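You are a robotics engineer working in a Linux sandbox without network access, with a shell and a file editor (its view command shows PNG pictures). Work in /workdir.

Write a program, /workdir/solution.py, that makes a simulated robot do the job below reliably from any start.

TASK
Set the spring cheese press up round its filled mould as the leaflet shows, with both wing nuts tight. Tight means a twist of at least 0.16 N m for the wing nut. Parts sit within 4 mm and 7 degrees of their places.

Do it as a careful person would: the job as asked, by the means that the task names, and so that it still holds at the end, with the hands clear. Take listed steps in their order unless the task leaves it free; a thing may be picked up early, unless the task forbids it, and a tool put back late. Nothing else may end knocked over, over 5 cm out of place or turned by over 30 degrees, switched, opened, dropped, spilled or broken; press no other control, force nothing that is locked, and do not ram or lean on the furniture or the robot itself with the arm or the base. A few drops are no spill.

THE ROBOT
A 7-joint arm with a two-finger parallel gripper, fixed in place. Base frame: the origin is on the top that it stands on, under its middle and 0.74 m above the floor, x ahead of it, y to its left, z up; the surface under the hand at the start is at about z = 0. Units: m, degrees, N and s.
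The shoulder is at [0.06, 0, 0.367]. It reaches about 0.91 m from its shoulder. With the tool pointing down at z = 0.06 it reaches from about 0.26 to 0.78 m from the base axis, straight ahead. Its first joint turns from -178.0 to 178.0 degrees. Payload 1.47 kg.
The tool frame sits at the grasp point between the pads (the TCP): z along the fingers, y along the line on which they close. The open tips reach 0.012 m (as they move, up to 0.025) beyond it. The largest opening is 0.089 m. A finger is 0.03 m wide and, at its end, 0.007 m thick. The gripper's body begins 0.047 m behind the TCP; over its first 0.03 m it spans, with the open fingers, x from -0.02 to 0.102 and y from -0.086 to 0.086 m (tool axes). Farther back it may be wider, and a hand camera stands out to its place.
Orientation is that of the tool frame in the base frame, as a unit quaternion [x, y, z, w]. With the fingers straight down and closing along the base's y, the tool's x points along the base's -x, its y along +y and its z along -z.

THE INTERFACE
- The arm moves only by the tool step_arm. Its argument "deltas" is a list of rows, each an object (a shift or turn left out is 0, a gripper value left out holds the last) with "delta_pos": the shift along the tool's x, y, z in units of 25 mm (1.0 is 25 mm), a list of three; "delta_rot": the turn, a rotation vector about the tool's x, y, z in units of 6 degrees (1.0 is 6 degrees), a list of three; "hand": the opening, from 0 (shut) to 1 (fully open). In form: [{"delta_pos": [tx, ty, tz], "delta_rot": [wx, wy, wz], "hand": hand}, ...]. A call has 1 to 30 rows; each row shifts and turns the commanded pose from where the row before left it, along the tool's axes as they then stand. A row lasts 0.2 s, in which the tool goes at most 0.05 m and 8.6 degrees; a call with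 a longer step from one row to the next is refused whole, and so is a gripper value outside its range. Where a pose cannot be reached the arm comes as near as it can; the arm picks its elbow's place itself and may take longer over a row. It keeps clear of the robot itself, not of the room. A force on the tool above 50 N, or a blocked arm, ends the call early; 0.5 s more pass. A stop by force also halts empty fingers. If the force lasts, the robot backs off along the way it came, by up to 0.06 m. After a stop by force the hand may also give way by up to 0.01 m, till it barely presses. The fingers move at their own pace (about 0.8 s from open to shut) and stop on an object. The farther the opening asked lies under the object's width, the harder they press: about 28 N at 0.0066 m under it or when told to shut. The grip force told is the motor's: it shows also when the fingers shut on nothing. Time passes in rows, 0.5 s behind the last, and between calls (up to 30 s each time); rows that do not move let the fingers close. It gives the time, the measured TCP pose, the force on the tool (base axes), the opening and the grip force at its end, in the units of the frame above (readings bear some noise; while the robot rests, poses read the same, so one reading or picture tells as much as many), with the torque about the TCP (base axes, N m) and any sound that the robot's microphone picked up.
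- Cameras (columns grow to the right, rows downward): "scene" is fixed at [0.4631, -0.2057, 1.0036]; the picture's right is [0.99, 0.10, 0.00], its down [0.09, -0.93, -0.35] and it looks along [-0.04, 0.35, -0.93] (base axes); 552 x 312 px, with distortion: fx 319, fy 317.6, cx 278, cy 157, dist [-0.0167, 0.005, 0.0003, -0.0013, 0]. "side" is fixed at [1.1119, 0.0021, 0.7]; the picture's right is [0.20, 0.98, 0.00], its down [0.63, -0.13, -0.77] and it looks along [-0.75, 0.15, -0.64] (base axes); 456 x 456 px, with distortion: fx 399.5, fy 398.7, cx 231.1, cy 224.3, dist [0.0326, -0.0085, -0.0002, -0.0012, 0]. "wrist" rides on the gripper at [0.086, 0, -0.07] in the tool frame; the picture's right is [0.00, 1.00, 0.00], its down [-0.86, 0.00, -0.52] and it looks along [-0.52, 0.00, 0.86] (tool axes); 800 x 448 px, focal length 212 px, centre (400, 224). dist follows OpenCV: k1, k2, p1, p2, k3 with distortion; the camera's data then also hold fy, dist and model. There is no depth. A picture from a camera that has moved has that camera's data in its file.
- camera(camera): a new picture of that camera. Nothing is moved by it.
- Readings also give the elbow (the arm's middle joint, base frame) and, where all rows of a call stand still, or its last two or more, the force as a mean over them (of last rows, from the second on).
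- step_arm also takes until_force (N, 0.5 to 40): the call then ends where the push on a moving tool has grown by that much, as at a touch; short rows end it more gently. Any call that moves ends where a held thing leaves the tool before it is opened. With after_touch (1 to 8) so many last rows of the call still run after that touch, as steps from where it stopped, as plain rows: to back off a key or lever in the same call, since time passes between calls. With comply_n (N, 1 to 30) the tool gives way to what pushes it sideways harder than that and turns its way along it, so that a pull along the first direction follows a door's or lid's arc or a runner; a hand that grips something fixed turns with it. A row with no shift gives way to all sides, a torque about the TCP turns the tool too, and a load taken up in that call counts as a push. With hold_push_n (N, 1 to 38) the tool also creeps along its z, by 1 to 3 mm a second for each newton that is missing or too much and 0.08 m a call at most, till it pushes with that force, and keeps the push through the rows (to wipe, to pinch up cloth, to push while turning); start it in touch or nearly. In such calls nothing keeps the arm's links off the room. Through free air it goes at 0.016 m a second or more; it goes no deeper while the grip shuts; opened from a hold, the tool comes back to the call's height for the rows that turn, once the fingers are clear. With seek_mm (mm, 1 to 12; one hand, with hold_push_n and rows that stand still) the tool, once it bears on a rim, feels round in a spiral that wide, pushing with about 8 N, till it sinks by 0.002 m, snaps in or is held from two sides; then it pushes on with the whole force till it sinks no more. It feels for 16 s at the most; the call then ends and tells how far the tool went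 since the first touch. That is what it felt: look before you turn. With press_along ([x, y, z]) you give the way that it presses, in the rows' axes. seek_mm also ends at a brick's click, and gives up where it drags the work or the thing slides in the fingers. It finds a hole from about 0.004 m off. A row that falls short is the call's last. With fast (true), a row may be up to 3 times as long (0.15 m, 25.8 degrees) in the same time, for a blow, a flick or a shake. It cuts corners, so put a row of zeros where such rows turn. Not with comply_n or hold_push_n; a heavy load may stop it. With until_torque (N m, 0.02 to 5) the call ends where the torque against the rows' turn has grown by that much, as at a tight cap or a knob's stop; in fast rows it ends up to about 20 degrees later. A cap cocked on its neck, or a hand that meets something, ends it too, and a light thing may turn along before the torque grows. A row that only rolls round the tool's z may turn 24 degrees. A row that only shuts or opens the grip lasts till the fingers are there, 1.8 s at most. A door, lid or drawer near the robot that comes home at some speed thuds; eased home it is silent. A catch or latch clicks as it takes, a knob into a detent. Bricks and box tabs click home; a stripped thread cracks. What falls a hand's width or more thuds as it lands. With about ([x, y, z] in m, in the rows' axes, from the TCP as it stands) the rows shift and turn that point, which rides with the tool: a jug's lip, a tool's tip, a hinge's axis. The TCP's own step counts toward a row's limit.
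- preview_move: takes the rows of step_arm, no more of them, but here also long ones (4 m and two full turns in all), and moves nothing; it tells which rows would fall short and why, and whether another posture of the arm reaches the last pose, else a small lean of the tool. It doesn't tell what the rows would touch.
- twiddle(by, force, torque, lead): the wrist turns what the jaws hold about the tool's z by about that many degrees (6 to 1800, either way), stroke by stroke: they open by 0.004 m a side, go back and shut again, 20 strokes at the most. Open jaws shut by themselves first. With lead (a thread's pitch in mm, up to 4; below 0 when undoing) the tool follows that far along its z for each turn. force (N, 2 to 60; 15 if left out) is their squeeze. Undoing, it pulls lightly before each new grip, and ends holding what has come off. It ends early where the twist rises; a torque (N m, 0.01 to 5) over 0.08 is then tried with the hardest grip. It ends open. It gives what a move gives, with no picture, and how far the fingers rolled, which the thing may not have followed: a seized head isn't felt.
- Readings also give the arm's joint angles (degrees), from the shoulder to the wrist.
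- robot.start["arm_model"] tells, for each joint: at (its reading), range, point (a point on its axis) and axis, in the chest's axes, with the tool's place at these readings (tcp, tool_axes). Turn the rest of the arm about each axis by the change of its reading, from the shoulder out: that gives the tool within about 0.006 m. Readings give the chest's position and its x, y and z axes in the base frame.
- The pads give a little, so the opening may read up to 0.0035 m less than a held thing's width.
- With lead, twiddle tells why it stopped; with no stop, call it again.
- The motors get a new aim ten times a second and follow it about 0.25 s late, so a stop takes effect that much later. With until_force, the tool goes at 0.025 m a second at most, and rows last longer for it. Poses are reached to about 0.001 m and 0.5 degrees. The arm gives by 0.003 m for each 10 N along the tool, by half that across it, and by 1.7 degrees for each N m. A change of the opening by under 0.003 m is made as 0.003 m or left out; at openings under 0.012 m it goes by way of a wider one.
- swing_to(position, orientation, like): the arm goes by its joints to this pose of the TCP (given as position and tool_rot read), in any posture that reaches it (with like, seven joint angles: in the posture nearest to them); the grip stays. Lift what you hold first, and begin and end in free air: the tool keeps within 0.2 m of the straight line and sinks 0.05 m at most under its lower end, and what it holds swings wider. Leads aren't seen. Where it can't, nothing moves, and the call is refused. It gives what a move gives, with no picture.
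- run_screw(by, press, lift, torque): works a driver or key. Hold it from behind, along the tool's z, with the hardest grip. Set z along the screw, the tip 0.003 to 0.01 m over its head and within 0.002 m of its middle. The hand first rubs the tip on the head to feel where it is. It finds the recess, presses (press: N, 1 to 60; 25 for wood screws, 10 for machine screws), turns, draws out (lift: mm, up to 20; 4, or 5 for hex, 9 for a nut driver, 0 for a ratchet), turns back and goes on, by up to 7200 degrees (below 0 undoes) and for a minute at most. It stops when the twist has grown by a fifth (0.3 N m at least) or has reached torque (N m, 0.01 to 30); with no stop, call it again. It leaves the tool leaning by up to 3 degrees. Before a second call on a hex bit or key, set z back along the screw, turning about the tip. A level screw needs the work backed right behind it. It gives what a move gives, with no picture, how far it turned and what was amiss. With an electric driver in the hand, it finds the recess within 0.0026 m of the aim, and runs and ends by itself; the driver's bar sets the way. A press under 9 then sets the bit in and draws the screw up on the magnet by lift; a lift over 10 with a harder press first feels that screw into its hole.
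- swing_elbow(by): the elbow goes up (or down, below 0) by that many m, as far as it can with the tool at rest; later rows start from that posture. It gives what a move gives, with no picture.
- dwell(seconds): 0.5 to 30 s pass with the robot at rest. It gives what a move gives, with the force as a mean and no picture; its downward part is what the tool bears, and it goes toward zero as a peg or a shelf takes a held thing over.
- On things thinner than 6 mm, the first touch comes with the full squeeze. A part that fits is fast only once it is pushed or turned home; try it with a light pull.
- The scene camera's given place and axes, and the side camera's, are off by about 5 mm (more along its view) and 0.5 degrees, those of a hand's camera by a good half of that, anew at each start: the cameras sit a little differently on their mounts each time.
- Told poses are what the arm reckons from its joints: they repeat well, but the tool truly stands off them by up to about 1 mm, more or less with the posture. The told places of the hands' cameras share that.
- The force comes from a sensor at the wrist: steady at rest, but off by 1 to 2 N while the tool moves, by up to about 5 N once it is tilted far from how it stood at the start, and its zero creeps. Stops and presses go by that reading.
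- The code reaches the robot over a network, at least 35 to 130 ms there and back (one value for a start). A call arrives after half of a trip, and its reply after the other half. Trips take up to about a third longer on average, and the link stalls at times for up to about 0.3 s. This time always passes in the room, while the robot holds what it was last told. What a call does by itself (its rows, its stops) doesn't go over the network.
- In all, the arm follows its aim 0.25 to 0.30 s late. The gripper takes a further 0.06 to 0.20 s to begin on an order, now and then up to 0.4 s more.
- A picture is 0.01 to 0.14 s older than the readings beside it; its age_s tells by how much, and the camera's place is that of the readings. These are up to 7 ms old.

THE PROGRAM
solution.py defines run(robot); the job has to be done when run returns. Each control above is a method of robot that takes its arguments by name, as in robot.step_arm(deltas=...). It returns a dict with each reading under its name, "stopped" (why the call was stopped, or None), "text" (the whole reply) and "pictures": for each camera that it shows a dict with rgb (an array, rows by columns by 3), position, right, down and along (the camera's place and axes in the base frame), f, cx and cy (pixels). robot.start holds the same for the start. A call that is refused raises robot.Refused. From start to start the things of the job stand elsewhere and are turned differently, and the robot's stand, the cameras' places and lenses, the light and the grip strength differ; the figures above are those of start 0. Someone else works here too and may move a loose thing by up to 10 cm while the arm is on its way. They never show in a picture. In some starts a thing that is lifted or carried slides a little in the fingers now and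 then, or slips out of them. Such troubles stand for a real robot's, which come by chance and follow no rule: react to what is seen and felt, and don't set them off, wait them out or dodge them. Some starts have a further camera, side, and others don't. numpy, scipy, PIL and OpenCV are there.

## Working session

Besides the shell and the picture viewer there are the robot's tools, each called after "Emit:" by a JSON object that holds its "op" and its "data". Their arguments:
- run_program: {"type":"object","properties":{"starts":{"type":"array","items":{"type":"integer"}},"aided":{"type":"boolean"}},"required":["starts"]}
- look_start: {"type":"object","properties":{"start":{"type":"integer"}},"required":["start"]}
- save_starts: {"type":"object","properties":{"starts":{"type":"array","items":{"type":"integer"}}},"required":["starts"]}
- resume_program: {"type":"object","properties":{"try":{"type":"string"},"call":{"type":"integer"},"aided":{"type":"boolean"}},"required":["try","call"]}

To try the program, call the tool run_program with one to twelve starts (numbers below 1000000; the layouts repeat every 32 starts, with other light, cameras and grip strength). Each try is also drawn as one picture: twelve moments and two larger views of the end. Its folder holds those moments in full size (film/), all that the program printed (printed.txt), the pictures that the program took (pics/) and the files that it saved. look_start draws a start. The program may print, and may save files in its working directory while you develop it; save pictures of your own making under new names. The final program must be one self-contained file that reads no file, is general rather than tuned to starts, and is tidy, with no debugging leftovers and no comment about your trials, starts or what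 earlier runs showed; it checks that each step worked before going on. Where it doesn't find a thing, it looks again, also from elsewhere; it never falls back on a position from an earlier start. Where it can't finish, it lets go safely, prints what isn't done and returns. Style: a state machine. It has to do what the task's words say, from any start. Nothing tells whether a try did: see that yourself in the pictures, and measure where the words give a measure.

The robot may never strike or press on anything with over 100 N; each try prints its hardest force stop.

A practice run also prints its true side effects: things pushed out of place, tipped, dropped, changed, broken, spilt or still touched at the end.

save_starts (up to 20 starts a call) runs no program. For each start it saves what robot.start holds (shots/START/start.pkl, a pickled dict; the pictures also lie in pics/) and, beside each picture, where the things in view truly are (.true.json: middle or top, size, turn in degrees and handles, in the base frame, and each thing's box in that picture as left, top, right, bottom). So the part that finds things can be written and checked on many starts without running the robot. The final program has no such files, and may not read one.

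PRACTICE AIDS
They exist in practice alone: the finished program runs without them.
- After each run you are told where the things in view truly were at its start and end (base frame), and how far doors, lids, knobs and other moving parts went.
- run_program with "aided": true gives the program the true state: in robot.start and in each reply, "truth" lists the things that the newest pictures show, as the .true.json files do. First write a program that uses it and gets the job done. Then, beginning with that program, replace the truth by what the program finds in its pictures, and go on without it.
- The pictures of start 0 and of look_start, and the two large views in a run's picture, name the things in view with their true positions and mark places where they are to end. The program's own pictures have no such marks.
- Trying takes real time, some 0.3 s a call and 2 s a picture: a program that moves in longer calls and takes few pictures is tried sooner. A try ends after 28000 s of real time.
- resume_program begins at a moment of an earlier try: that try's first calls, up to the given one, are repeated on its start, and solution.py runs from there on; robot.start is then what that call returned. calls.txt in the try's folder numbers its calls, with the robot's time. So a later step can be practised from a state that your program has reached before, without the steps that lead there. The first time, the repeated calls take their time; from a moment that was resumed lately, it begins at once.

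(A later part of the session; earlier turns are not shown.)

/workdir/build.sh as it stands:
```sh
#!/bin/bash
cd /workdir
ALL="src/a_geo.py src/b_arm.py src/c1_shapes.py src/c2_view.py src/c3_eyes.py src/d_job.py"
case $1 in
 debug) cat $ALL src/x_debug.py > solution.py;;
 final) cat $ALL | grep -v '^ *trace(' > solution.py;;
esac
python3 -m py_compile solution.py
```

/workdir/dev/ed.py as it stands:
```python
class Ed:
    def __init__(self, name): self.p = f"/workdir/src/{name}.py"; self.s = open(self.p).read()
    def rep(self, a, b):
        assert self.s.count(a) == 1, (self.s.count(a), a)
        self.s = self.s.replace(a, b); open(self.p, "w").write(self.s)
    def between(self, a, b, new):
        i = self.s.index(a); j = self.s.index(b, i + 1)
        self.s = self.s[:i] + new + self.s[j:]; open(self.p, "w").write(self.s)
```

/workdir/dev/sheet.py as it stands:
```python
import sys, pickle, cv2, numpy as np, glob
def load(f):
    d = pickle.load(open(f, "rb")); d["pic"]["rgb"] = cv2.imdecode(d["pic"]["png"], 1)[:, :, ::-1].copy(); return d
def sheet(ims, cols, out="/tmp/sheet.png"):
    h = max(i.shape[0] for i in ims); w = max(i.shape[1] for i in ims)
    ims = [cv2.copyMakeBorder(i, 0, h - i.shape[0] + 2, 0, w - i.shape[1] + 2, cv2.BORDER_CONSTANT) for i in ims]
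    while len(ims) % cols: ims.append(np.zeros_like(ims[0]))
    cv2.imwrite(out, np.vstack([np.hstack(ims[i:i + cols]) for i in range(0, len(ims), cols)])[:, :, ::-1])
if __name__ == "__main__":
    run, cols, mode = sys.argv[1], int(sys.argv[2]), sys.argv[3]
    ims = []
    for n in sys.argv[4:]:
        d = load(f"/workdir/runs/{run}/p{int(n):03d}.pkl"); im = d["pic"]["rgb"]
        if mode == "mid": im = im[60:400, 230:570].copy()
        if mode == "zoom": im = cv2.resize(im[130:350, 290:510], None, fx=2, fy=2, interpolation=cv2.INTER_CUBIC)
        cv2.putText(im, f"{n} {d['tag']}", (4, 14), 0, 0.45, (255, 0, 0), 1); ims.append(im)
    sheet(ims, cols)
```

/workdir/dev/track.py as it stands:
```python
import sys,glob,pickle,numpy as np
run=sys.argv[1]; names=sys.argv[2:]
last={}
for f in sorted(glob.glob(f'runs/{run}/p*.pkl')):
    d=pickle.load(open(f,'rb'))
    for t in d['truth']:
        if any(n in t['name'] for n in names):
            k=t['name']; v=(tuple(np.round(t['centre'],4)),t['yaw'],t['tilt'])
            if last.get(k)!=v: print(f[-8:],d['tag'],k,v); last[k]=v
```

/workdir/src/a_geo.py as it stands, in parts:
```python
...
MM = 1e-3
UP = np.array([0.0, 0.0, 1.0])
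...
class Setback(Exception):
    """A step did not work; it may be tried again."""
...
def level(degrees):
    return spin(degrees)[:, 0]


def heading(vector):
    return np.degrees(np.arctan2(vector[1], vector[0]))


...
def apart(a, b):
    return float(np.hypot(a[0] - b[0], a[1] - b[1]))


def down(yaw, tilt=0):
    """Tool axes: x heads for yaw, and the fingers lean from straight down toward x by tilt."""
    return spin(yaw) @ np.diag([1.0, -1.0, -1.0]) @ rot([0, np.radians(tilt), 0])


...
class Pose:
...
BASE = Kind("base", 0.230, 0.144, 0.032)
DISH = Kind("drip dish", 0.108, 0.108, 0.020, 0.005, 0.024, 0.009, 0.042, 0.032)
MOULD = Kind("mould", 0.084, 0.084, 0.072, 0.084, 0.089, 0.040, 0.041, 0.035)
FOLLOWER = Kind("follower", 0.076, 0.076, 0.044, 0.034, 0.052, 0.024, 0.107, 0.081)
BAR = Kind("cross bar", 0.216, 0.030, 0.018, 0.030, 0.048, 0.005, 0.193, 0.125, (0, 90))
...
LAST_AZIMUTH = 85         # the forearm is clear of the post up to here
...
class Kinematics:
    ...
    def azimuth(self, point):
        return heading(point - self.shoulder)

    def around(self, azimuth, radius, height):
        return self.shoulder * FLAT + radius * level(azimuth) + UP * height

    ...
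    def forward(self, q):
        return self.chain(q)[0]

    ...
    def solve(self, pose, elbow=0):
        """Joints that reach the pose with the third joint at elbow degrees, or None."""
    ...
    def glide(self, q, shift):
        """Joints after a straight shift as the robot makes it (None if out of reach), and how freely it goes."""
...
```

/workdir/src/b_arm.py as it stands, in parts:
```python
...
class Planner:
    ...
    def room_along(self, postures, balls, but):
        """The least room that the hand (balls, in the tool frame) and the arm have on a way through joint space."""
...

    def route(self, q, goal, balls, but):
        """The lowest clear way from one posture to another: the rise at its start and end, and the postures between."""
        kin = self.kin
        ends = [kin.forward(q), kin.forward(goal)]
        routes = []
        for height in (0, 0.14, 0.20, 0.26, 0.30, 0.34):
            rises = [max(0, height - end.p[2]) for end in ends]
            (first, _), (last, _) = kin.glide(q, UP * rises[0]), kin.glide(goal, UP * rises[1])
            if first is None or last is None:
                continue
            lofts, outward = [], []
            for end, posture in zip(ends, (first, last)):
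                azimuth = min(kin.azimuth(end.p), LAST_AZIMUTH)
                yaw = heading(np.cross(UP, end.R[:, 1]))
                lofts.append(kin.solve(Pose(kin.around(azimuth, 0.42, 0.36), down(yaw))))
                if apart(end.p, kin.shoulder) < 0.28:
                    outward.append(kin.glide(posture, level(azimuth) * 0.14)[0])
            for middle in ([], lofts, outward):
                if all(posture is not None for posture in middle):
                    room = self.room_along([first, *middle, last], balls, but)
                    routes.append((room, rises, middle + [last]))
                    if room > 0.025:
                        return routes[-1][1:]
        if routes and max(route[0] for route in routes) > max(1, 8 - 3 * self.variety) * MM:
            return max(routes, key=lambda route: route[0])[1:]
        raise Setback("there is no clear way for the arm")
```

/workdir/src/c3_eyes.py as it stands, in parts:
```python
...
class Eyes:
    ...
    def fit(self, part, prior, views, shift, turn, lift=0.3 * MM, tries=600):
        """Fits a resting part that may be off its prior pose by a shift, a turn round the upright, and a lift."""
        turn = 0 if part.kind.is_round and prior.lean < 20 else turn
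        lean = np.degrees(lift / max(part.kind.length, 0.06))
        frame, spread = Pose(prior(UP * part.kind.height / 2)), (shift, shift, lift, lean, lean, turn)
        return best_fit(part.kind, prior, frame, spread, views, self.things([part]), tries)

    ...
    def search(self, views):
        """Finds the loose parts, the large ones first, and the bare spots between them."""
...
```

```bash
cd /workdir && python3 - <<'EOF'
import sys; sys.path.insert(0,'dev')
from ed import Ed
e=Ed('c3_eyes')
e.rep('''            elif kind is not BASE and fit.quality < 0.55:''','''            elif kind in (DISH, MOULD, FOLLOWER, BAR) and fit.quality < 0.55:''')
EOF
sed -n '/def find(self/,/def in_hand/p' src/c3_eyes.py; grep -n -A22 "STATE carry mould" runs/041_start331/log.txt | head -60 | cut -c1-200; python3 dev/track.py 041_start331 "filled cheese mould" | head -30
```

```text
    def find(self, part, view):
        """Fits a part close to where it is believed to be; it may have tipped over, or lean on something."""
        kind = part.kind
        shift, turn = {BASE: (2 * MM, 1), BAR: (5 * MM, 4)}.get(kind, (5 * MM, 10))
        if part.on_table:
            fit = self.fit(part, part.at_rest(), [view], shift, turn, tries=2000)
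            if part.rod and fit.quality < 0.45:
                fit = likeliest([fit] + [self.fit(part, prior, [view], shift, 15)
                                         for prior in ways_to_rest(kind, part.middle)])
            elif kind in (DISH, MOULD, FOLLOWER, BAR) and fit.quality < 0.55:
                propped = [self.fit(part, prior, [view], shift, turn, 8 * MM) for prior in part.propped_up()]
                fit = likeliest([fit] + [other for other in propped if other.quality > 0.38])
        else:
            fit = self.fit(part, part.pose, [view], shift, turn, 2 * MM, 2000)
        if not self.accept(part, fit):
            raise Setback(f"the {kind.name} is not where it was")

    def in_hand(self, part, hold, view):
119:STATE carry mould
120-  117.8 swing p [0.4645 0.096  0.2239] e [0. 0. 0.] [0. 0. 0.] F [11.   3.5 10.5] T [-0.4   0.95  0.  ] w 0.0716 [ 11   0   2 135   0  47  -1] the held thing left the tool; the commanded pose is n
121-SETBACK the held thing left the tool; the commanded pose is now the measured one
122-STATE recover mould
123-  118.8 rest p [0.4544 0.0938 0.2151] e [-10.1  -2.2  -8.8] [-0.4  1.8 -0. ] F [ 0.  -0.2  0.3] T [0.03 0.   0.01] w 0.0716 [ 11   0   2 136   0  48  -1]   
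124-  120.2 follow p [0.4541 0.0937 0.2625] e [-0.3 -0.1 -0.5] [0. 0. 0.] F [ 0.  -0.5  0.2] T [0.08 0.   0.  ] w 0.0716 [ 11  -5   2 132   0  56  -1]   
125-STATE survey mould
126-  121.7 set_jaws p [0.454  0.0936 0.2624] e [-0.4 -0.2 -0.6] [0. 0. 0.] F [-0.1 -0.1  0.2] T [ 0.02 -0.02  0.  ] w 0.0883 [ 11  -5   2 132   0  56  -1]   
127-  PIC 18 
128-  124.2 swing p [0.3901 0.1446 0.31  ] e [0.3 0.1 0. ] [ 0.  0. -0.] F [ 0.3 -0.1  0.2] T [0.02 0.04 0.  ] w 0.0883 [ 24 -20   0 140   0  60 -85]   
129-  PIC 19 
130-  125.9 swing p [0.4675 0.1373 0.3101] e [ 0.  -0.4  0.1] [ 0.1  0.3 -0.1] F [-0.1 -0.2  0.3] T [-0.02  0.01  0.01] w 0.0883 [ 17 -21  -1 151  32  26 -54]   
131-  PIC 20 
132-  128.2 swing p [ 0.511  -0.0887  0.3105] e [-0.1  1.6  0.5] [-0.3  0.   0.2] F [ 0.  -0.3  0.4] T [0.02 0.04 0.02] w 0.0883 [-14 -15   1 146  34  25 -56]   
133-  PIC 21 
134-  129.7 swing p [ 0.3826 -0.2833  0.3097] e [-0.4  0.7 -0.3] [-0.   0.1  0.1] F [ 0.  -0.8  0.6] T [0.1  0.05 0.05] w 0.0883 [-42 -22  -2 151  32  26 -54]   
135-  PIC 22 
136-  133.2 swing p [ 0.3092 -0.26    0.3095] e [ 0.5  0.4 -0.5] [ 0.1 -0.1  0.1] F [0.1 0.  0.3] T [0.   0.02 0.  ] w 0.0883 [-46 -20  -1 140   0  60  35]   
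137-  PIC 23 
138-  MOUNT [-0.2846 -1.4755 -4.3336] [-0.0493 -0.0478  0.1179] -0.004999999999999565 4.5304933
139-  CANDIDATES base [0.55, 0.0, 0.08, 0.07, 0.06]
140-  CANDIDATES leaflet [0.25, 0.03, 0.02, 0.02, 0.01, 0.01]
141-  CANDIDATES cross bar [0.67, 0.02, 0.11, 0.1, 0.14]
--
174:STATE carry mould
175-  181.2 follow p [0.3935 0.079  0.1401] e [-0.2 -0.3 -0. ] [-0.1  0.  -0. ] F [-0.2 -0.3 -4.1] T [ 0.04 -0.03  0.  ] w 0.0824 [ 11  -1   2 155   0  26  44]   
176-  182.8 swing p [0.4686 0.0966 0.3598] e [-0.1 -0.5 -0.2] [-0.1  0.  -0. ] F [-0.2 -0.5 -4.2] T [ 0.06 -0.03  0.01] w 0.0824 [ 10 -11   3 123   0  68  43]   
177-  185.0 swing p [ 0.4451 -0.1674  0.3596] e [-0.1  0.3 -0.4] [ 0.1  0.1 -0.2] F [-0.2 -0.4 -4.1] T [ 0.06 -0.04  0.01] w 0.0824 [-22 -11  -2 123   0  68 -26]   
178-  186.0 swing p [ 0.4684 -0.1776  0.2766] e [ 0.   0.2 -0.1] [-0.   0.2 -0.2] F [ 0.1 -0.2 -3.6] T [0.02 0.01 0.01] w 0.0824 [-21  -1  -2 127   0  54 -26]   
179-STATE align mould
180-  PIC 26 
181-  HAND mould q 0.63 err [1.1 0.6 0.2] yaw 0.0 lean 0/0
182-  FIT base q 0.60 err [-0.2 -0.2 -0.1] yaw 0.4 lean 0/0
183-  193.9 follow p [ 0.4691 -0.1762  0.1096] e [0.  0.2 0.2] [ 0.   0.2 -0.3] F [-0.2 -0.6 -4. ] T [ 0.09 -0.03  0.01] w 0.0824 [-21  19  -2 134   2  27 -27]   [('until_force', 8)]
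184-  PIC 27 
185-  HAND mould q 0.67 err [1.2 0.  0. ] yaw 0.0 lean 0/0
186-  FIT base q 0.63 err [ 0.1  0.2 -0.2] yaw 0.5 lean 0/0
187-  195.5 follow p [ 0.469  -0.1762  0.099 ] e [ 0.  -0.2  0.4] [ 0.1  0.2 -0.3] F [-0.1 -0.4 -3.9] T [ 0.06 -0.02  0.01] w 0.0824 [-21  21  -2 134   2  26 -27]   [('until_force', 8)]
188-STATE enter mould
189-  196.3 follow p [ 0.4695 -0.176   0.0978] e [ 0.5 -0.   0.2] [ 0.1  0.2 -0.3] F [ 0.5 -0.2 -3.9] T [0.03 0.05 0.01] w 0.0824 [-21  21  -2 134   2  25 -27]   
190-  199.1 follow p [ 0.4694 -0.1762  0.0888] e [ 0.4 -0.2  1.2] [-0.   0.  -0.3] F [-0.6  0.  -0.3] T [-0.01 -0.02 -0.01] w 0.0824 [-21  22  -2 134   2  24 -27]   [('until_force', 7)]
191-LOWER 0 0 [ 0.4695 -0.176   0.0352] [-0.6  0.  -0.3]
192-STATE lower mould
193-  200.3 set_jaws p [ 0.4693 -0.1762  0.0879] e [ 0.3 -0.2  0.3] [-0.1 -0.1  0. ] F [-0.1 -0.2  0.3] T [ 0.03 -0.02  0.01] w 0.0888 [-21  23  -2 134   2  24 -27]   
194-  202.3 follow p [ 0.4684 -0.1758  0.276 ] e [-0.6  0.2  0.4] [-0.1 -0.1  0. ] F [-0.2 -0.1  0.1] T [ 0.01 -0.03  0.01] w 0.0888 [-20  -1  -3 127   0  54 -26]   
195-STATE check_fit mould
196-  PIC 28 
p001.pkl look_round None filled cheese mould ((np.float64(0.375), np.float64(0.075), np.float64(0.036)), -41.0, 0)
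p018.pkl survey mould filled cheese mould ((np.float64(0.393), np.float64(0.08), np.float64(0.036)), -41.0, 0)
p026.pkl align mould filled cheese mould ((np.float64(0.467), np.float64(-0.178), np.float64(0.259)), -9.0, 0)
p027.pkl align mould filled cheese mould ((np.float64(0.468), np.float64(-0.176), np.float64(0.092)), -9.0, 0)
p028.pkl check_fit mould filled cheese mould ((np.float64(0.469), np.float64(-0.176), np.float64(0.071)), -9.0, 0)
p087.pkl run_down wing nut filled cheese mould ((np.float64(0.469), np.float64(-0.177), np.float64(0.071)), -9.0, 0)
p088.pkl run_down wing nut filled cheese mould ((np.float64(0.468), np.float64(-0.176), np.float64(0.071)), -9.0, 0)
p090.pkl run_down wing nut filled cheese mould ((np.float64(0.467), np.float64(-0.176), np.float64(0.071)), -9.0, 0)
```

```bash
cd /workdir && python3 dev/sheet.py 041_start325 3 mid 55 56 57 72 73 74; cat dev/slips.py | head -30
```

```text
import sys, glob, re, pickle, numpy as np
N = {"drip dish": "drip dish", "mould": "filled cheese mould", "follower": "cheese follower", "cross bar": "cross bar", "spring": "press spring", "collar": "thrust collar", "wing nut": "wing nut"}
for f in sorted(glob.glob(f"/workdir/runs/{sys.argv[1]}*/log.txt")):
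    L = open(f).read().split("\n"); run = f.split("/")[-2]; pic = 0; tag = ""
    for i, l in enumerate(L):
        if l.startswith("STATE"): tag = l[6:]
        if l.startswith("  PIC"): pic = int(l.split()[1])
        if l.startswith("SETBACK") and ("slipped" in l or "left the tool" in L[i - 1]):
            name = N[tag.split(" ", 1)[1]]; p = re.search(r"p \[([^\]]*)\]", L[i - 1])
            T = lambda n: [t for t in pickle.load(open(f"/workdir/runs/{run}/p{n:03d}.pkl", "rb"))["truth"] if t["name"] == name]
            before = T(pic); after = []
            for n in range(pic + 1, pic + 7):
                try: after += [t for t in T(n) if not any(np.linalg.norm(np.subtract(t["centre"], o["centre"])) < 0.002 for o in before + after)]
                except FileNotFoundError: pass
            print(run, tag, "hand", p and np.array(p[1].split(), float).round(3), "->", [(t["centre"], t["tilt"]) for t in after[:2]])
```

View /tmp/sheet.png

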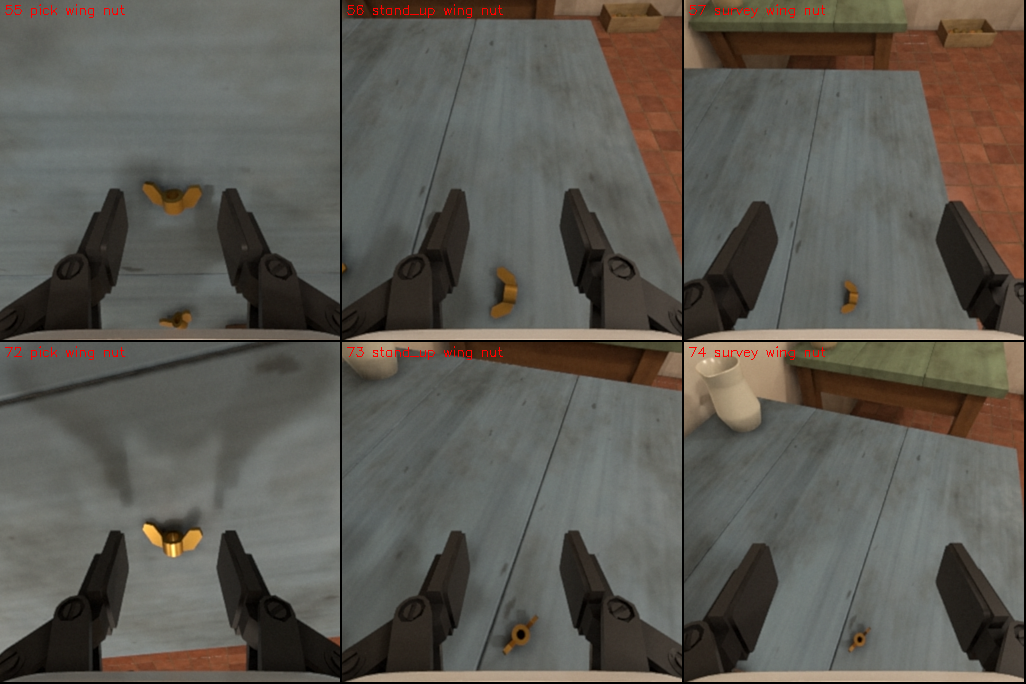

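```bash
cd /workdir && sed -n 100,121p runs/041_start331/log.txt | cut -c1-220; for p in 032 033 034 037 038 039 040 041; do python3 dev/slips.py $p; done 2>&1 | cut -c1-200
```

```text
  PIC 15 
  FIT base q 0.48 err [ 0.6 -0.6 -0.2] yaw 0.4 lean 0/0
  FIT drip dish q 0.70 err [1.3 0.5 0.4] yaw 0.0 lean 0/0
STATE note_fit drip dish
STATE choose drip dish
STATE plan mould
STATE pick mould
  103.0 set_jaws p [ 0.4262 -0.2077  0.2611] e [-1.  -0.2  0.7] [-0.1  0.2  0.1] F [ 0.1 -0.2  0.1] T [0.03 0.01 0.  ] w 0.0883 [-32  13  -2 110   8  80  21]   
  104.3 swing p [ 0.4258 -0.2069  0.3604] e [0.5 0.5 0.4] [-0.3  0.   0. ] F [0.  0.  0.2] T [0. 0. 0.] w 0.0883 [-28 -11  -1 123   0  68  28]   
  106.7 swing p [0.4694 0.0959 0.3602] e [ 0.7 -1.2  0.2] [-0.1 -0.2 -0.2] F [ 0.2 -0.3  0.1] T [0.04 0.02 0.01] w 0.0883 [ 12 -11   1 123   0  68  -2]   
  108.8 swing p [0.3777 0.076  0.1559] e [-0.2  0.5 -0. ] [-0.1 -0.3 -0.2] F [ 0.2 -0.4 -0.2] T [0.06 0.04 0.  ] w 0.0883 [ 12  -1   2 149   0  42  -1]   
  PIC 16 
  FIT mould q 0.77 err [0.7 0.2 0. ] yaw 0.0 lean 0/0
  111.8 follow p [0.3784 0.0757 0.1   ] e [ 0.4 -0.1  0.1] [-0.1 -0.3 -0.2] F [-0.2 -0.3  0.3] T [ 0.04 -0.04  0.01] w 0.0883 [ 12   9   2 150  -1  31   0]   [('until_force', 8)]
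  PIC 17 
  FIT mould q 0.73 err [0.6 0.5 0.1] yaw 0.0 lean 0/0
  114.3 follow p [0.3779 0.0757 0.0557] e [ 0.  -0.4 -0.2] [-0.1 -0.3 -0.2] F [-0.2 -0.4  0.4] T [ 0.07 -0.04  0.  ] w 0.0883 [ 12  18   1 149  -2  23   0]   [('until_force', 8)]
  115.3 set_jaws p [0.3778 0.0757 0.0556] e [-0.1 -0.4 -0.3] [-0.1 -0.3 -0.2] F [-0.1 -0.7  0.6] T [-0.03  0.    0.  ] w 0.0824 [ 12  18   1 149  -2  23   0]   
  116.3 follow p [0.3775 0.0757 0.0808] e [-0.4 -0.4 -0.1] [-0.1 -0.3 -0.2] F [ 0.1 -0.2 -3.9] T [0.02 0.   0.01] w 0.0824 [ 12  13   2 150  -2  27   0]   
STATE carry mould
  117.8 swing p [0.4645 0.096  0.2239] e [0. 0. 0.] [0. 0. 0.] F [11.   3.5 10.5] T [-0.4   0.95  0.  ] w 0.0716 [ 11   0   2 135   0  47  -1] the held thing left the tool; the commanded pose is now the measured o  
SETBACK the held thing left the tool; the commanded pose is now the measured one
032_start141 carry drip dish hand [0.33  0.051 0.279] -> [([0.262, 0.12, 0.01], 180)]
032_start152 relocate wing nut hand [0.768 0.15  0.138] -> [([0.757, 0.121, 0.011], 0)]
032_start155 carry mould hand [ 0.479 -0.045  0.337] -> [([0.526, -0.056, 0.036], 0)]
032_start156 stand_up wing nut hand [0.472 0.08  0.36 ] -> [([0.694, -0.063, 0.008], 90)]
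033_start219 carry mould hand [ 0.449 -0.04   0.266] -> [([0.438, -0.04, 0.036], 0)]
033_start219 stand_up wing nut hand [ 0.076 -0.538  0.1  ] -> [([0.043, -0.58, 0.008], 90)]
033_start227 carry follower hand [0.714 0.328 0.142] -> [([0.715, 0.329, 0.022], 0)]
033_start227 carry cross bar hand [0.453 0.082 0.141] -> [([0.392, 0.115, 0.009], 180)]
033_start230 pick cross bar hand [ 0.282 -0.347  0.054] -> []
033_start230 pick cross bar hand [ 0.232 -0.366  0.055] -> [([0.234, -0.369, 0.009], 0)]
034_start234 carry mould hand [0.182 0.289 0.14 ] -> [([0.171, 0.296, 0.036], 0)]
034_start235 carry collar hand [ 0.626 -0.427  0.141] -> [([0.598, -0.408, 0.005], 0)]
034_start237 carry mould hand [0.216 0.221 0.14 ] -> [([0.199, 0.237, 0.036], 0)]
034_start242 carry mould hand [0.102 0.285 0.2  ] -> [([0.098, 0.287, 0.036], 0)]
037_start244 carry spring hand [ 0.618 -0.026  0.14 ] -> [([0.622, -0.026, 0.014], 0)]
037_start245 carry drip dish hand [ 0.249 -0.085  0.14 ] -> [([0.258, -0.036, 0.01], 0)]
037_start247 carry drip dish hand [0.374 0.147 0.138] -> []
037_start247 carry cross bar hand [0.533 0.104 0.139] -> [([0.533, 0.121, 0.009], 0)]
038_start291 carry drip dish hand [0.232 0.042 0.162] -> [([0.231, 0.075, 0.01], 0)]
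038_start291 pick follower hand [0.714 0.327 0.075] -> []
038_start291 stand_up wing nut hand [0.557 0.129 0.138] -> [([0.536, 0.115, 0.007], 121)]
039_start301 stand_up wing nut hand [ 0.629 -0.113  0.111] -> [([0.695, -0.054, 0.008], 90)]
039_start302 carry drip dish hand [0.152 0.297 0.201] -> [([0.168, 0.296, 0.026], 19)]
039_start304 stand_up wing nut hand [0.455 0.143 0.361] -> [([0.515, 0.109, 0.008], 90)]
039_start315 carry cross bar hand [ 0.172 -0.404  0.36 ] -> [([0.119, -0.418, 0.009], 0)]
040_start302 carry collar hand [0.325 0.109 0.082] -> [([0.282, 0.088, 0.005], 0)]
041_start326 stand_up spring hand [ 0.62  -0.454  0.199] -> [([0.625, -0.464, 0.014], 0)]
041_start328 carry follower hand [0.715 0.276 0.14 ] -> [([0.73, 0.282, 0.022], 0)]
041_start331 carry mould hand [0.464 0.096 0.224] -> [([0.393, 0.08, 0.036], 0)]
041_start331 stand_up wing nut hand [ 0.384 -0.299  0.053] -> [([0.39, -0.281, 0.011], 0)]
```

```bash
cd /workdir && python3 - <<'EOF'
import sys; sys.path.insert(0,'dev')
from ed import Ed
e=Ed('b_arm')
i=e.s.index("    def route(self, q, goal, balls, but):")
e.s=e.s[:i]+'''    def aloft(self, q):
        """A posture high over the table, on the same side of the robot as q and with the hand headed alike."""
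        kin, pose = self.kin, self.kin.forward(q)
        place = kin.around(min(kin.azimuth(pose.p), LAST_AZIMUTH), 0.42, 0.36)
        return [kin.solve(Pose(place, down(heading(np.cross(UP, pose.R[:, 1])))))]

    def outward(self, q):
        """A posture farther out than q, if that has the hand close to the robot."""
        kin, place = self.kin, self.kin.forward(q).p
        shift = level(min(kin.azimuth(place), LAST_AZIMUTH)) * 0.14
        return [kin.glide(q, shift)[0]] if apart(place, kin.shoulder) < 0.28 else []

    def route(self, q, goal, balls, but):
        """The lowest clear way from one posture to another: the rise at its start and end, and the postures between."""
        kin, routes = self.kin, []
        for detour, height in itertools.product((None, self.outward, self.aloft), (0, 0.14, 0.20, 0.26, 0.30, 0.34)):
            rises = [max(0, height - kin.forward(end).p[2]) for end in (q, goal)]
            (first, _), (last, _) = kin.glide(q, UP * rises[0]), kin.glide(goal, UP * rises[1])
            if first is None or last is None:
                continue
            middle = detour(first) + detour(last) if detour else []
            if (middle or not detour) and all(posture is not None for posture in middle):
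                room = self.room_along([first, *middle, last], balls, but)
                routes.append((room, rises, middle + [last]))
                if room > 0.025:
                    return routes[-1][1:]
        if routes and max(route[0] for route in routes) > max(1, 8 - 3 * self.variety) * MM:
            return max(routes, key=lambda route: route[0])[1:]
        raise Setback("there is no clear way for the arm")
'''
open(e.p,'w').write(e.s)
EOF
cat > dev/heights.py <<'EOF'
import sys, glob, re, numpy as np, collections
H = collections.defaultdict(list)
for f in sorted(glob.glob(f"/workdir/runs/{sys.argv[1]}*/log.txt")):
    tag = None; top = 0
    for l in open(f):
        if l.startswith("STATE"):
            if tag and top: H[tag].append(top)
            w = l.split(); tag = " ".join(w[1:]) if w[1] in ("carry", "stand_up", "relocate") else None; top = 0
        m = re.search(r" p \[([^\]]*)\]", l)
        if m and tag: top = max(top, float(m[1].split()[2]))
for k, v in H.items(): print(k, len(v), "mean top %.3f" % np.mean(v), "lofted", sum(x > 0.35 for x in v))
EOF
python3 dev/heights.py 041; ./build.sh debug; awk 'length>120' src/[abcd]*.py | grep -v "trace("
```

```text
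carry drip dish 12 mean top 0.318 lofted 7
carry mould 13 mean top 0.343 lofted 11
carry follower 13 mean top 0.322 lofted 10
carry cross bar 12 mean top 0.360 lofted 12
carry spring 24 mean top 0.329 lofted 17
carry collar 24 mean top 0.337 lofted 19
stand_up wing nut 28 mean top 0.181 lofted 5
carry wing nut 24 mean top 0.333 lofted 18
relocate wing nut 4 mean top 0.141 lofted 0
stand_up spring 1 mean top 0.199 lofted 0
```

Emit:
{"op": "run_program", "data": {"starts": [332,333,334,335,336,337,338,339,340,341,342,343], "aided": true}}

```text
start 332: the program ran to its end; ended at 816 s after 446 calls; force stops 0; side effects: none; picture: runs/042_start332/film.png
truly, at the start (base frame, m): press base middle [0.207, 0.487, 0.096], turned 72.0 degrees; drip dish middle [0.095, 0.72, 0.01], turned -92.0 degrees; filled cheese mould middle [0.267, 0.738, 0.036], turned 149.0 degrees; cheese follower middle [0.135, 0.278, 0.022], turned 116.0 degrees; cross bar middle [0.066, 0.531, 0.009], turned -88.0 degrees; press spring middle [-0.118, 0.301, 0.014], turned 47.0 degrees; thrust collar middle [0.285, 0.19, 0.005], turned 11.0 degrees; press spring middle [-0.013, 0.393, 0.014], turned 32.0 degrees; thrust collar middle [0.264, 0.275, 0.005], turned 152.0 degrees; wing nut middle [-0.04, 0.451, 0.008], turned 155.0 degrees; wing nut middle [0.0, 0.598, 0.008], turned -142.0 degrees
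truly, at the end (base frame, m): press base middle [0.207, 0.486, 0.096], turned 72.0 degrees; drip dish middle [0.208, 0.486, 0.042], turned -52.0 degrees; filled cheese mould middle [0.207, 0.487, 0.071], turned -124.0 degrees; cheese follower middle [0.208, 0.486, 0.103], turned 54.0 degrees; cross bar middle [0.208, 0.486, 0.134], turned -108.0 degrees; press spring middle [0.18, 0.403, 0.157], turned 50.0 degrees; thrust collar middle [0.18, 0.402, 0.176], turned -50.0 degrees; press spring middle [0.234, 0.57, 0.157], turned 74.0 degrees; thrust collar middle [0.233, 0.57, 0.175], turned -106.0 degrees; wing nut middle [0.234, 0.57, 0.191], turned -9.0 degrees; wing nut middle [0.18, 0.403, 0.191], turned -8.0 degrees; cheese press leaflet middle [0.448, 0.557, 0.133], turned -90.0 degrees
The press is set up, and both wing nuts are tight.

start 333: the program ran to its end; ended at 737 s after 428 calls; force stops 0; side effects: none; picture: runs/042_start333/film.png
truly, at the start (base frame, m): press base middle [0.444, 0.173, 0.096], turned -96.0 degrees; drip dish middle [0.205, -0.024, 0.01], turned -10.0 degrees; filled cheese mould middle [0.215, 0.218, 0.036], turned 1.0 degrees; cheese follower middle [0.762, 0.18, 0.022], turned -133.0 degrees; cross bar middle [0.344, -0.104, 0.009], turned 89.0 degrees; press spring middle [0.688, -0.045, 0.014], turned -83.0 degrees; thrust collar middle [0.709, 0.047, 0.005], turned -88.0 degrees; press spring middle [0.654, 0.163, 0.014], turned 97.0 degrees; thrust collar middle [0.514, 0.014, 0.005], turned -94.0 degrees; wing nut middle [0.575, 0.049, 0.008], turned 24.0 degrees; wing nut middle [0.531, -0.044, 0.008], turned -59.0 degrees; cheese press leaflet middle [0.351, 0.418, 0.133], turned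 1.0 degrees
truly, at the end (base frame, m): press base middle [0.442, 0.173, 0.096], turned -96.0 degrees; drip dish middle [0.443, 0.173, 0.042], turned 76.0 degrees; filled cheese mould middle [0.443, 0.173, 0.071], turned -3.0 degrees; cheese follower middle [0.442, 0.173, 0.103], turned 161.0 degrees; cross bar middle [0.443, 0.173, 0.134], turned -96.0 degrees; press spring middle [0.452, 0.26, 0.157], turned -89.0 degrees; thrust collar middle [0.433, 0.085, 0.175], turned -109.0 degrees; press spring middle [0.434, 0.085, 0.157], turned 75.0 degrees; thrust collar middle [0.452, 0.261, 0.175], turned -24.0 degrees; wing nut middle [0.433, 0.085, 0.191], turned 174.0 degrees; wing nut middle [0.452, 0.26, 0.191], turned -164.0 degrees; cheese press leaflet middle [0.351, 0.418, 0.133], turned 1.0 degrees
The press is set up, and both wing nuts are tight.

start 334: the program ran to its end; ended at 893 s after 484 calls; force stops 0; side effects: none; picture: runs/042_start334/film.png
truly, at the start (base frame, m): press base middle [0.33, 0.292, 0.096], turned 5.0 degrees; drip dish middle [0.094, 0.277, 0.01], turned -5.0 degrees; filled cheese mould middle [0.05, 0.397, 0.036], turned 91.0 degrees; cheese follower middle [0.532, 0.389, 0.022], turned -169.0 degrees; cross bar middle [0.338, 0.166, 0.009], turned 178.0 degrees; press spring middle [0.332, 0.417, 0.014], turned 33.0 degrees; thrust collar middle [0.279, 0.084, 0.005], turned -151.0 degrees; press spring middle [0.448, 0.406, 0.014], turned -165.0 degrees; thrust collar middle [0.574, 0.107, 0.005], turned -165.0 degrees; wing nut middle [0.69, 0.189, 0.008], turned -112.0 degrees; wing nut middle [0.521, 0.208, 0.008], turned 57.0 degrees
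truly, at the end (base frame, m): press base middle [0.331, 0.291, 0.096], turned 5.0 degrees; drip dish middle [0.331, 0.291, 0.042], turned -89.0 degrees; filled cheese mould middle [0.33, 0.291, 0.071], turned 18.0 degrees; cheese follower middle [0.331, 0.291, 0.103], turned -118.0 degrees; cross bar middle [0.331, 0.291, 0.134], turned -175.0 degrees; press spring middle [0.419, 0.3, 0.157], turned 99.0 degrees; thrust collar middle [0.419, 0.299, 0.175], turned -71.0 degrees; press spring middle [0.243, 0.283, 0.157], turned -130.0 degrees; thrust collar middle [0.243, 0.282, 0.176], turned -72.0 degrees; wing nut middle [0.243, 0.283, 0.191], turned 104.0 degrees; wing nut middle [0.418, 0.299, 0.191], turned 106.0 degrees; cheese press leaflet middle [0.355, 0.569, 0.133], turned 0.0 degrees
carry: the mould has slipped
pick: the collar is not where it was
The press is set up, and both wing nuts are tight.

start 335: the program ran to its end; ended at 832 s after 453 calls; force stops 0; side effects: none; picture: runs/042_start335/film.png
truly, at the start (base frame, m): press base middle [0.422, 0.352, 0.096], turned 0.0 degrees; drip dish middle [0.179, 0.167, 0.01], turned -14.0 degrees; filled cheese mould middle [0.214, 0.351, 0.036], turned 61.0 degrees; cheese follower middle [0.606, 0.239, 0.022], turned 78.0 degrees; cross bar middle [0.343, 0.142, 0.009], turned -99.0 degrees; press spring middle [0.586, 0.058, 0.014], turned 101.0 degrees; thrust collar middle [0.449, 0.211, 0.005], turned -72.0 degrees; press spring middle [0.483, 0.109, 0.014], turned 95.0 degrees; thrust collar middle [0.606, 0.131, 0.005], turned 170.0 degrees; wing nut middle [0.501, 0.155, 0.008], turned 164.0 degrees; wing nut middle [0.704, 0.171, 0.008], turned -44.0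 degrees; cheese press leaflet middle [0.435, 0.557, 0.133], turned -4.0 degrees
truly, at the end (base frame, m): press base middle [0.422, 0.351, 0.096], turned 0.0 degrees; drip dish middle [0.422, 0.351, 0.042], turned -93.0 degrees; filled cheese mould middle [0.422, 0.352, 0.071], turned 24.0 degrees; cheese follower middle [0.423, 0.353, 0.103], turned 123.0 degrees; cross bar middle [0.422, 0.351, 0.134], turned 180.0 degrees; press spring middle [0.51, 0.352, 0.157], turned -168.0 degrees; thrust collar middle [0.334, 0.351, 0.175], turned -25.0 degrees; press spring middle [0.334, 0.351, 0.157], turned 111.0 degrees; thrust collar middle [0.51, 0.351, 0.175], turned -101.0 degrees; wing nut middle [0.334, 0.351, 0.191], turned -81.0 degrees; wing nut middle [0.51, 0.351, 0.191], turned 101.0 degrees; cheese press leaflet middle [0.435, 0.557, 0.133], turned -4.0 degrees
pick: the mould is not where it was
The press is set up, and both wing nuts are tight.

start 336: the program ran to its end; ended at 879 s after 463 calls; force stops 0; side effects: none; picture: runs/042_start336/film.png
truly, at the start (base frame, m): press base middle [0.3, 0.23, 0.096], turned 0.0 degrees; drip dish middle [0.233, 0.032, 0.01], turned 88.0 degrees; filled cheese mould middle [0.059, 0.32, 0.036], turned 36.0 degrees; cheese follower middle [0.69, 0.184, 0.022], turned 10.0 degrees; cross bar middle [0.48, 0.22, 0.009], turned 98.0 degrees; press spring middle [0.416, -0.001, 0.014], turned -65.0 degrees; thrust collar middle [0.508, 0.038, 0.005], turned -106.0 degrees; press spring middle [0.319, -0.014, 0.014], turned 82.0 degrees; thrust collar middle [0.592, 0.326, 0.005], turned 160.0 degrees; wing nut middle [0.254, 0.36, 0.008], turned -48.0 degrees; wing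 nut middle [0.611, 0.055, 0.008], turned -102.0 degrees; cheese press leaflet middle [0.338, 0.514, 0.133], turned 3.0 degrees
truly, at the end (base frame, m): press base middle [0.301, 0.229, 0.096], turned 0.0 degrees; drip dish middle [0.301, 0.23, 0.042], turned 147.0 degrees; filled cheese mould middle [0.301, 0.229, 0.071], turned 96.0 degrees; cheese follower middle [0.301, 0.23, 0.103], turned 40.0 degrees; cross bar middle [0.3, 0.23, 0.134], turned 0.0 degrees; press spring middle [0.388, 0.229, 0.157], turned 24.0 degrees; thrust collar middle [0.388, 0.229, 0.175], turned -18.0 degrees; press spring middle [0.213, 0.229, 0.157], turned 171.0 degrees; thrust collar middle [0.213, 0.23, 0.175], turned -140.0 degrees; wing nut middle [0.213, 0.229, 0.191], turned -78.0 degrees; wing nut middle [0.389, 0.229, 0.191], turned -79.0 degrees; cheese press leaflet middle [0.338, 0.514, 0.133], turned 3.0 degrees
pick: the drip dish is not where it was
The press is set up, and both wing nuts are tight.

start 337: the program ran to its end; ended at 803 s after 439 calls; force stops 0; side effects: none; picture: runs/042_start337/film.png
truly, at the start (base frame, m): press base middle [0.519, 0.301, 0.096], turned -4.0 degrees; drip dish middle [0.254, 0.17, 0.01], turned -35.0 degrees; filled cheese mould middle [0.192, 0.364, 0.036], turned -80.0 degrees; cheese follower middle [0.758, 0.301, 0.022], turned -167.0 degrees; cross bar middle [0.456, 0.148, 0.009], turned -2.0 degrees; press spring middle [0.637, 0.135, 0.014], turned 25.0 degrees; thrust collar middle [0.707, 0.201, 0.005], turned 108.0 degrees; press spring middle [0.859, 0.22, 0.014], turned -111.0 degrees; thrust collar middle [0.685, 0.113, 0.005], turned -103.0 degrees; wing nut middle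 [0.589, 0.058, 0.008], turned -58.0 degrees; wing nut middle [0.457, 0.045, 0.008], turned -169.0 degrees; cheese press leaflet middle [0.542, 0.522, 0.133], turned -1.0 degrees
truly, at the end (base frame, m): press base middle [0.52, 0.3, 0.096], turned -4.0 degrees; drip dish middle [0.521, 0.301, 0.042], turned -68.0 degrees; filled cheese mould middle [0.52, 0.301, 0.071], turned -114.0 degrees; cheese follower middle [0.52, 0.301, 0.103], turned -111.0 degrees; cross bar middle [0.52, 0.302, 0.134], turned -4.0 degrees; press spring middle [0.608, 0.294, 0.157], turned 110.0 degrees; thrust collar middle [0.609, 0.294, 0.175], turned 179.0 degrees; press spring middle [0.433, 0.307, 0.157], turned -40.0 degrees; thrust collar middle [0.433, 0.307, 0.175], turned -31.0 degrees; wing nut middle [0.432, 0.307, 0.191], turned 95.0 degrees; wing nut middle [0.608, 0.294, 0.191], turned -86.0 degrees; cheese press leaflet middle [0.542, 0.522, 0.133], turned -1.0 degrees
The press is set up, and both wing nuts are tight.

start 338: the program ran to its end; ended at 553 s after 232 calls; force stops 0; side effects: none; picture: runs/042_start338/film.png
truly, at the start (base frame, m): press base middle [0.45, 0.13, 0.096], turned 0.0 degrees; drip dish middle [0.228, 0.049, 0.01], turned 9.0 degrees; filled cheese mould middle [0.153, 0.295, 0.036], turned -34.0 degrees; cheese follower middle [0.74, 0.155, 0.022], turned -27.0 degrees; cross bar middle [0.401, -0.099, 0.009], turned 66.0 degrees; press spring middle [0.598, 0.158, 0.014], turned 145.0 degrees; thrust collar middle [0.493, 0.0, 0.005], turned -127.0 degrees; press spring middle [0.616, 0.11, 0.014], turned -47.0 degrees; thrust collar middle [0.625, 0.23, 0.005], turned -76.0 degrees; wing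 nut middle [0.771, 0.03, 0.008], turned -59.0 degrees; wing nut middle [0.55, -0.078, 0.008], turned -138.0 degrees
truly, at the end (base frame, m): press base middle [0.45, 0.13, 0.096], turned 0.0 degrees; drip dish middle [0.451, 0.131, 0.042], turned 60.0 degrees; filled cheese mould middle [0.451, 0.13, 0.071], turned -139.0 degrees; cheese follower middle [0.451, 0.13, 0.103], turned 3.0 degrees; cross bar middle [0.512, -0.139, 0.016], turned 71.0 degrees; press spring middle [0.598, 0.158, 0.014], turned 145.0 degrees; thrust collar middle [0.493, 0.0, 0.005], turned -127.0 degrees; press spring middle [0.616, 0.11, 0.014], turned -47.0 degrees; thrust collar middle [0.625, 0.23, 0.005], turned -76.0 degrees; wing nut middle [0.771, 0.03, 0.008], turned -59.0 degrees; wing nut middle [0.551, -0.079, 0.008], turned -134.0 degrees
carry: the cross bar has slipped
carry: the cross bar has slipped
pick: the cross bar is not where it was
pick: the cross bar is not where it was
pick: the cross bar is not where it was
plan: there is no room to take the cross bar
pick: the cross bar is not where it was
pick: the cross bar is not where it was
Not done: cross bar not fitted, spring not fitted, spring not fitted, collar not fitted, collar not fitted, wing nut not fitted, wing nut not fitted, wing nut not tight, wing nut not tight

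start 339: the program ran to its end; ended at 1011 s after 555 calls; force stops 0; side effects: none; picture: runs/042_start339/film.png
truly, at the start (base frame, m): press base middle [0.262, 0.43, 0.096], turned 65.0 degrees; drip dish middle [0.203, 0.155, 0.01], turned 51.0 degrees; filled cheese mould middle [0.074, 0.32, 0.036], turned -8.0 degrees; cheese follower middle [0.409, 0.699, 0.022], turned -29.0 degrees; cross bar middle [0.437, 0.197, 0.009], turned -38.0 degrees; press spring middle [0.631, 0.337, 0.014], turned 92.0 degrees; thrust collar middle [0.639, 0.39, 0.005], turned 91.0 degrees; press spring middle [0.336, 0.59, 0.014], turned -76.0 degrees; thrust collar middle [0.461, 0.301, 0.005], turned -167.0 degrees; wing nut middle [0.557, 0.603, 0.008], turned 146.0 degrees; wing nut middle [0.506, 0.241, 0.008], turned -83.0 degrees; cheese press leaflet middle [0.121, 0.643, 0.133], turned 45.0 degrees; tin whey basin middle [-0.292, 0.235, 0.031], turned -45.0 degrees
truly, at the end (base frame, m): press base middle [0.263, 0.429, 0.096], turned 65.0 degrees; drip dish middle [0.262, 0.43, 0.042], turned -7.0 degrees; filled cheese mould middle [0.262, 0.429, 0.071], turned -123.0 degrees; cheese follower middle [0.262, 0.43, 0.103], turned -84.0 degrees; cross bar middle [0.263, 0.429, 0.134], turned 65.0 degrees; press spring middle [0.3, 0.508, 0.157], turned -3.0 degrees; thrust collar middle [0.3, 0.509, 0.176], turned 49.0 degrees; press spring middle [0.226, 0.348, 0.157], turned 59.0 degrees; thrust collar middle [0.226, 0.348, 0.175], turned -101.0 degrees; wing nut middle [0.226, 0.349, 0.191], turned -33.0 degrees; wing nut middle [0.3, 0.509, 0.191], turned 163.0 degrees; cheese press leaflet middle [0.121, 0.643, 0.133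], turned 45.0 degrees
carry: the follower has slipped
stand_up: the wing nut has slipped
stand_up: the wing nut is not where it was
The press is set up, and both wing nuts are tight.

start 340: the program ran to its end; ended at 935 s after 493 calls; force stops 0; side effects: none; picture: runs/042_start340/film.png
truly, at the start (base frame, m): press base middle [0.427, -0.039, 0.096], turned -45.0 degrees; drip dish middle [0.2, 0.126, 0.01], turned -42.0 degrees; filled cheese mould middle [0.314, 0.185, 0.036], turned -145.0 degrees; cheese follower middle [0.716, -0.145, 0.022], turned -44.0 degrees; cross bar middle [0.193, -0.159, 0.009], turned 25.0 degrees; press spring middle [0.618, -0.025, 0.014], turned -21.0 degrees; thrust collar middle [0.532, -0.254, 0.005], turned 65.0 degrees; press spring middle [0.553, 0.059, 0.014], turned 45.0 degrees; thrust collar middle [0.577, -0.12, 0.005], turned -146.0 degrees; wing nut middle [0.439, -0.274, 0.008], turned 81.0 degrees; wing nut middle [0.262, -0.259, 0.008], turned 127.0 degrees; cheese press leaflet middle [0.589, 0.205, 0.133], turned -46.0 degrees
truly, at the end (base frame, m): press base middle [0.426, -0.04, 0.096], turned -44.0 degrees; drip dish middle [0.427, -0.039, 0.042], turned -85.0 degrees; filled cheese mould middle [0.426, -0.039, 0.071], turned 171.0 degrees; cheese follower middle [0.427, -0.039, 0.103], turned -28.0 degrees; cross bar middle [0.426, -0.04, 0.134], turned 136.0 degrees; press spring middle [0.49, -0.101, 0.157], turned 69.0 degrees; thrust collar middle [0.363, 0.022, 0.175], turned 112.0 degrees; press spring middle [0.364, 0.023, 0.157], turned -156.0 degrees; thrust collar middle [0.489, -0.101, 0.175], turned -40.0 degrees; wing nut middle [0.489,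 -0.101, 0.191], turned -126.0 degrees; wing nut middle [0.363, 0.022, 0.191], turned -125.0 degrees; cheese press leaflet middle [0.589, 0.205, 0.133], turned -46.0 degrees
carry: it found no way there; nothing moved
carry: it found no way there; nothing moved
recover: it found no way there; nothing moved
The press is set up, and both wing nuts are tight.

start 341: the program ran to its end; ended at 781 s after 465 calls; force stops 0; side effects: none; picture: runs/042_start341/film.png
truly, at the start (base frame, m): press base middle [0.254, -0.302, 0.096], turned 107.0 degrees; drip dish middle [0.255, -0.032, 0.01], turned -113.0 degrees; filled cheese mould middle [0.446, 0.003, 0.036], turned 116.0 degrees; cheese follower middle [0.39, -0.516, 0.022], turned -102.0 degrees; cross bar middle [0.056, -0.402, 0.009], turned 81.0 degrees; press spring middle [0.123, -0.529, 0.014], turned 65.0 degrees; thrust collar middle [0.419, -0.602, 0.005], turned 56.0 degrees; press spring middle [0.2, -0.484, 0.014], turned 145.0 degrees; thrust collar middle [0.044, -0.558, 0.005], turned -154.0 degrees; wing nut middle [0.259, -0.509, 0.008], turned 56.0 degrees; wing nut middle [0.413, -0.349, 0.008], turned 70.0 degrees
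truly, at the end (base frame, m): press base middle [0.254, -0.301, 0.096], turned 107.0 degrees; drip dish middle [0.253, -0.302, 0.042], turned 171.0 degrees; filled cheese mould middle [0.254, -0.301, 0.071], turned 87.0 degrees; cheese follower middle [0.255, -0.301, 0.103], turned -71.0 degrees; cross bar middle [0.254, -0.302, 0.134], turned 107.0 degrees; press spring middle [0.279, -0.386, 0.157], turned 85.0 degrees; thrust collar middle [0.279, -0.386, 0.175], turned 132.0 degrees; press spring middle [0.229, -0.218, 0.157], turned 163.0 degrees; thrust collar middle [0.228, -0.217, 0.175], turned -152.0 degrees; wing nut middle [0.228, -0.217, 0.191], turned 26.0 degrees; wing nut middle [0.279, -0.386, 0.191], turned 25.0 degrees; cheese press leaflet middle [0.562, -0.299, 0.133], turned -88.0 degrees
The press is set up, and both wing nuts are tight.

start 342: the program ran to its end; ended at 1174 s after 603 calls; force stops 0; side effects: none; picture: runs/042_start342/film.png
truly, at the start (base frame, m): press base middle [0.32, -0.413, 0.096], turned -84.0 degrees; drip dish middle [0.156, -0.196, 0.01], turned -70.0 degrees; filled cheese mould middle [0.367, -0.157, 0.036], turned 21.0 degrees; cheese follower middle [0.162, -0.585, 0.022], turned -138.0 degrees; cross bar middle [0.167, -0.393, 0.009], turned -95.0 degrees; press spring middle [0.044, -0.386, 0.014], turned -130.0 degrees; thrust collar middle [0.3, -0.589, 0.005], turned -169.0 degrees; press spring middle [0.059, -0.433, 0.014], turned -176.0 degrees; thrust collar middle [0.255, -0.642, 0.005], turned 119.0 degrees; wing nut middle [0.353, -0.65, 0.008], turned -145.0 degrees; wing nut middle [0.294, -0.719, 0.008], turned 85.0 degrees
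truly, at the end (base frame, m): press base middle [0.319, -0.413, 0.096], turned -84.0 degrees; drip dish middle [0.32, -0.413, 0.042], turned -5.0 degrees; filled cheese mould middle [0.319, -0.412, 0.071], turned -94.0 degrees; cheese follower middle [0.318, -0.411, 0.103], turned -132.0 degrees; cross bar middle [0.319, -0.413, 0.134], turned -84.0 degrees; press spring middle [0.31, -0.325, 0.157], turned -34.0 degrees; thrust collar middle [0.328, -0.501, 0.175], turned -107.0 degrees; press spring middle [0.328, -0.5, 0.157], turned -15.0 degrees; thrust collar middle [0.31, -0.325, 0.176], turned -159.0 degrees; wing nut middle [0.328, -0.5, 0.191], turned 24.0 degrees; wing nut middle [0.31, -0.325, 0.191], turned 16.0 degrees; cheese press leaflet middle [0.574, -0.371, 0.133], turned -90.0 degrees
carry: the spring has slipped
pick: the jaws missed the wing nut
stand_up: the held thing left the tool; the commanded pose is now the measured one
stand_up: the wing nut is not where it was
pick: the wing nut is not where it was
The press is set up, and both wing nuts are tight.

start 343: the program ran to its end; ended at 760 s after 431 calls; force stops 0; side effects: none; picture: runs/042_start343/film.png
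truly, at the start (base frame, m): press base middle [0.544, 0.245, 0.096], turned 5.0 degrees; drip dish middle [0.337, 0.11, 0.01], turned -23.0 degrees; filled cheese mould middle [0.268, 0.315, 0.036], turned 132.0 degrees; cheese follower middle [0.755, 0.253, 0.022], turned 113.0 degrees; cross bar middle [0.533, 0.105, 0.009], turned 2.0 degrees; press spring middle [0.756, 0.093, 0.014], turned -98.0 degrees; thrust collar middle [0.57, 0.365, 0.005], turned -82.0 degrees; press spring middle [0.693, 0.121, 0.014], turned -76.0 degrees; thrust collar middle [0.695, 0.06, 0.005], turned -71.0 degrees; wing nut middle [0.584, 0.003, 0.008], turned -163.0 degrees; wing nut middle [0.511, 0.019, 0.008], turned -65.0 degrees
truly, at the end (base frame, m): press base middle [0.544, 0.245, 0.096], turned 5.0 degrees; drip dish middle [0.544, 0.246, 0.042], turned 27.0 degrees; filled cheese mould middle [0.543, 0.245, 0.071], turned 32.0 degrees; cheese follower middle [0.543, 0.246, 0.103], turned 74.0 degrees; cross bar middle [0.545, 0.246, 0.134], turned 5.0 degrees; press spring middle [0.456, 0.238, 0.157], turned -18.0 degrees; thrust collar middle [0.632, 0.252, 0.175], turned -121.0 degrees; press spring middle [0.632, 0.253, 0.157], turned 27.0 degrees; thrust collar middle [0.457, 0.237, 0.175], turned 26.0 degrees; wing nut middle [0.456, 0.237, 0.191], turned 102.0 degrees; wing nut middle [0.632, 0.252, 0.191], turned -79.0 degrees; cheese press leaflet middle [0.56, 0.505, 0.133], turned -3.0 degrees
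The press is set up, and both wing nuts are tight.
```

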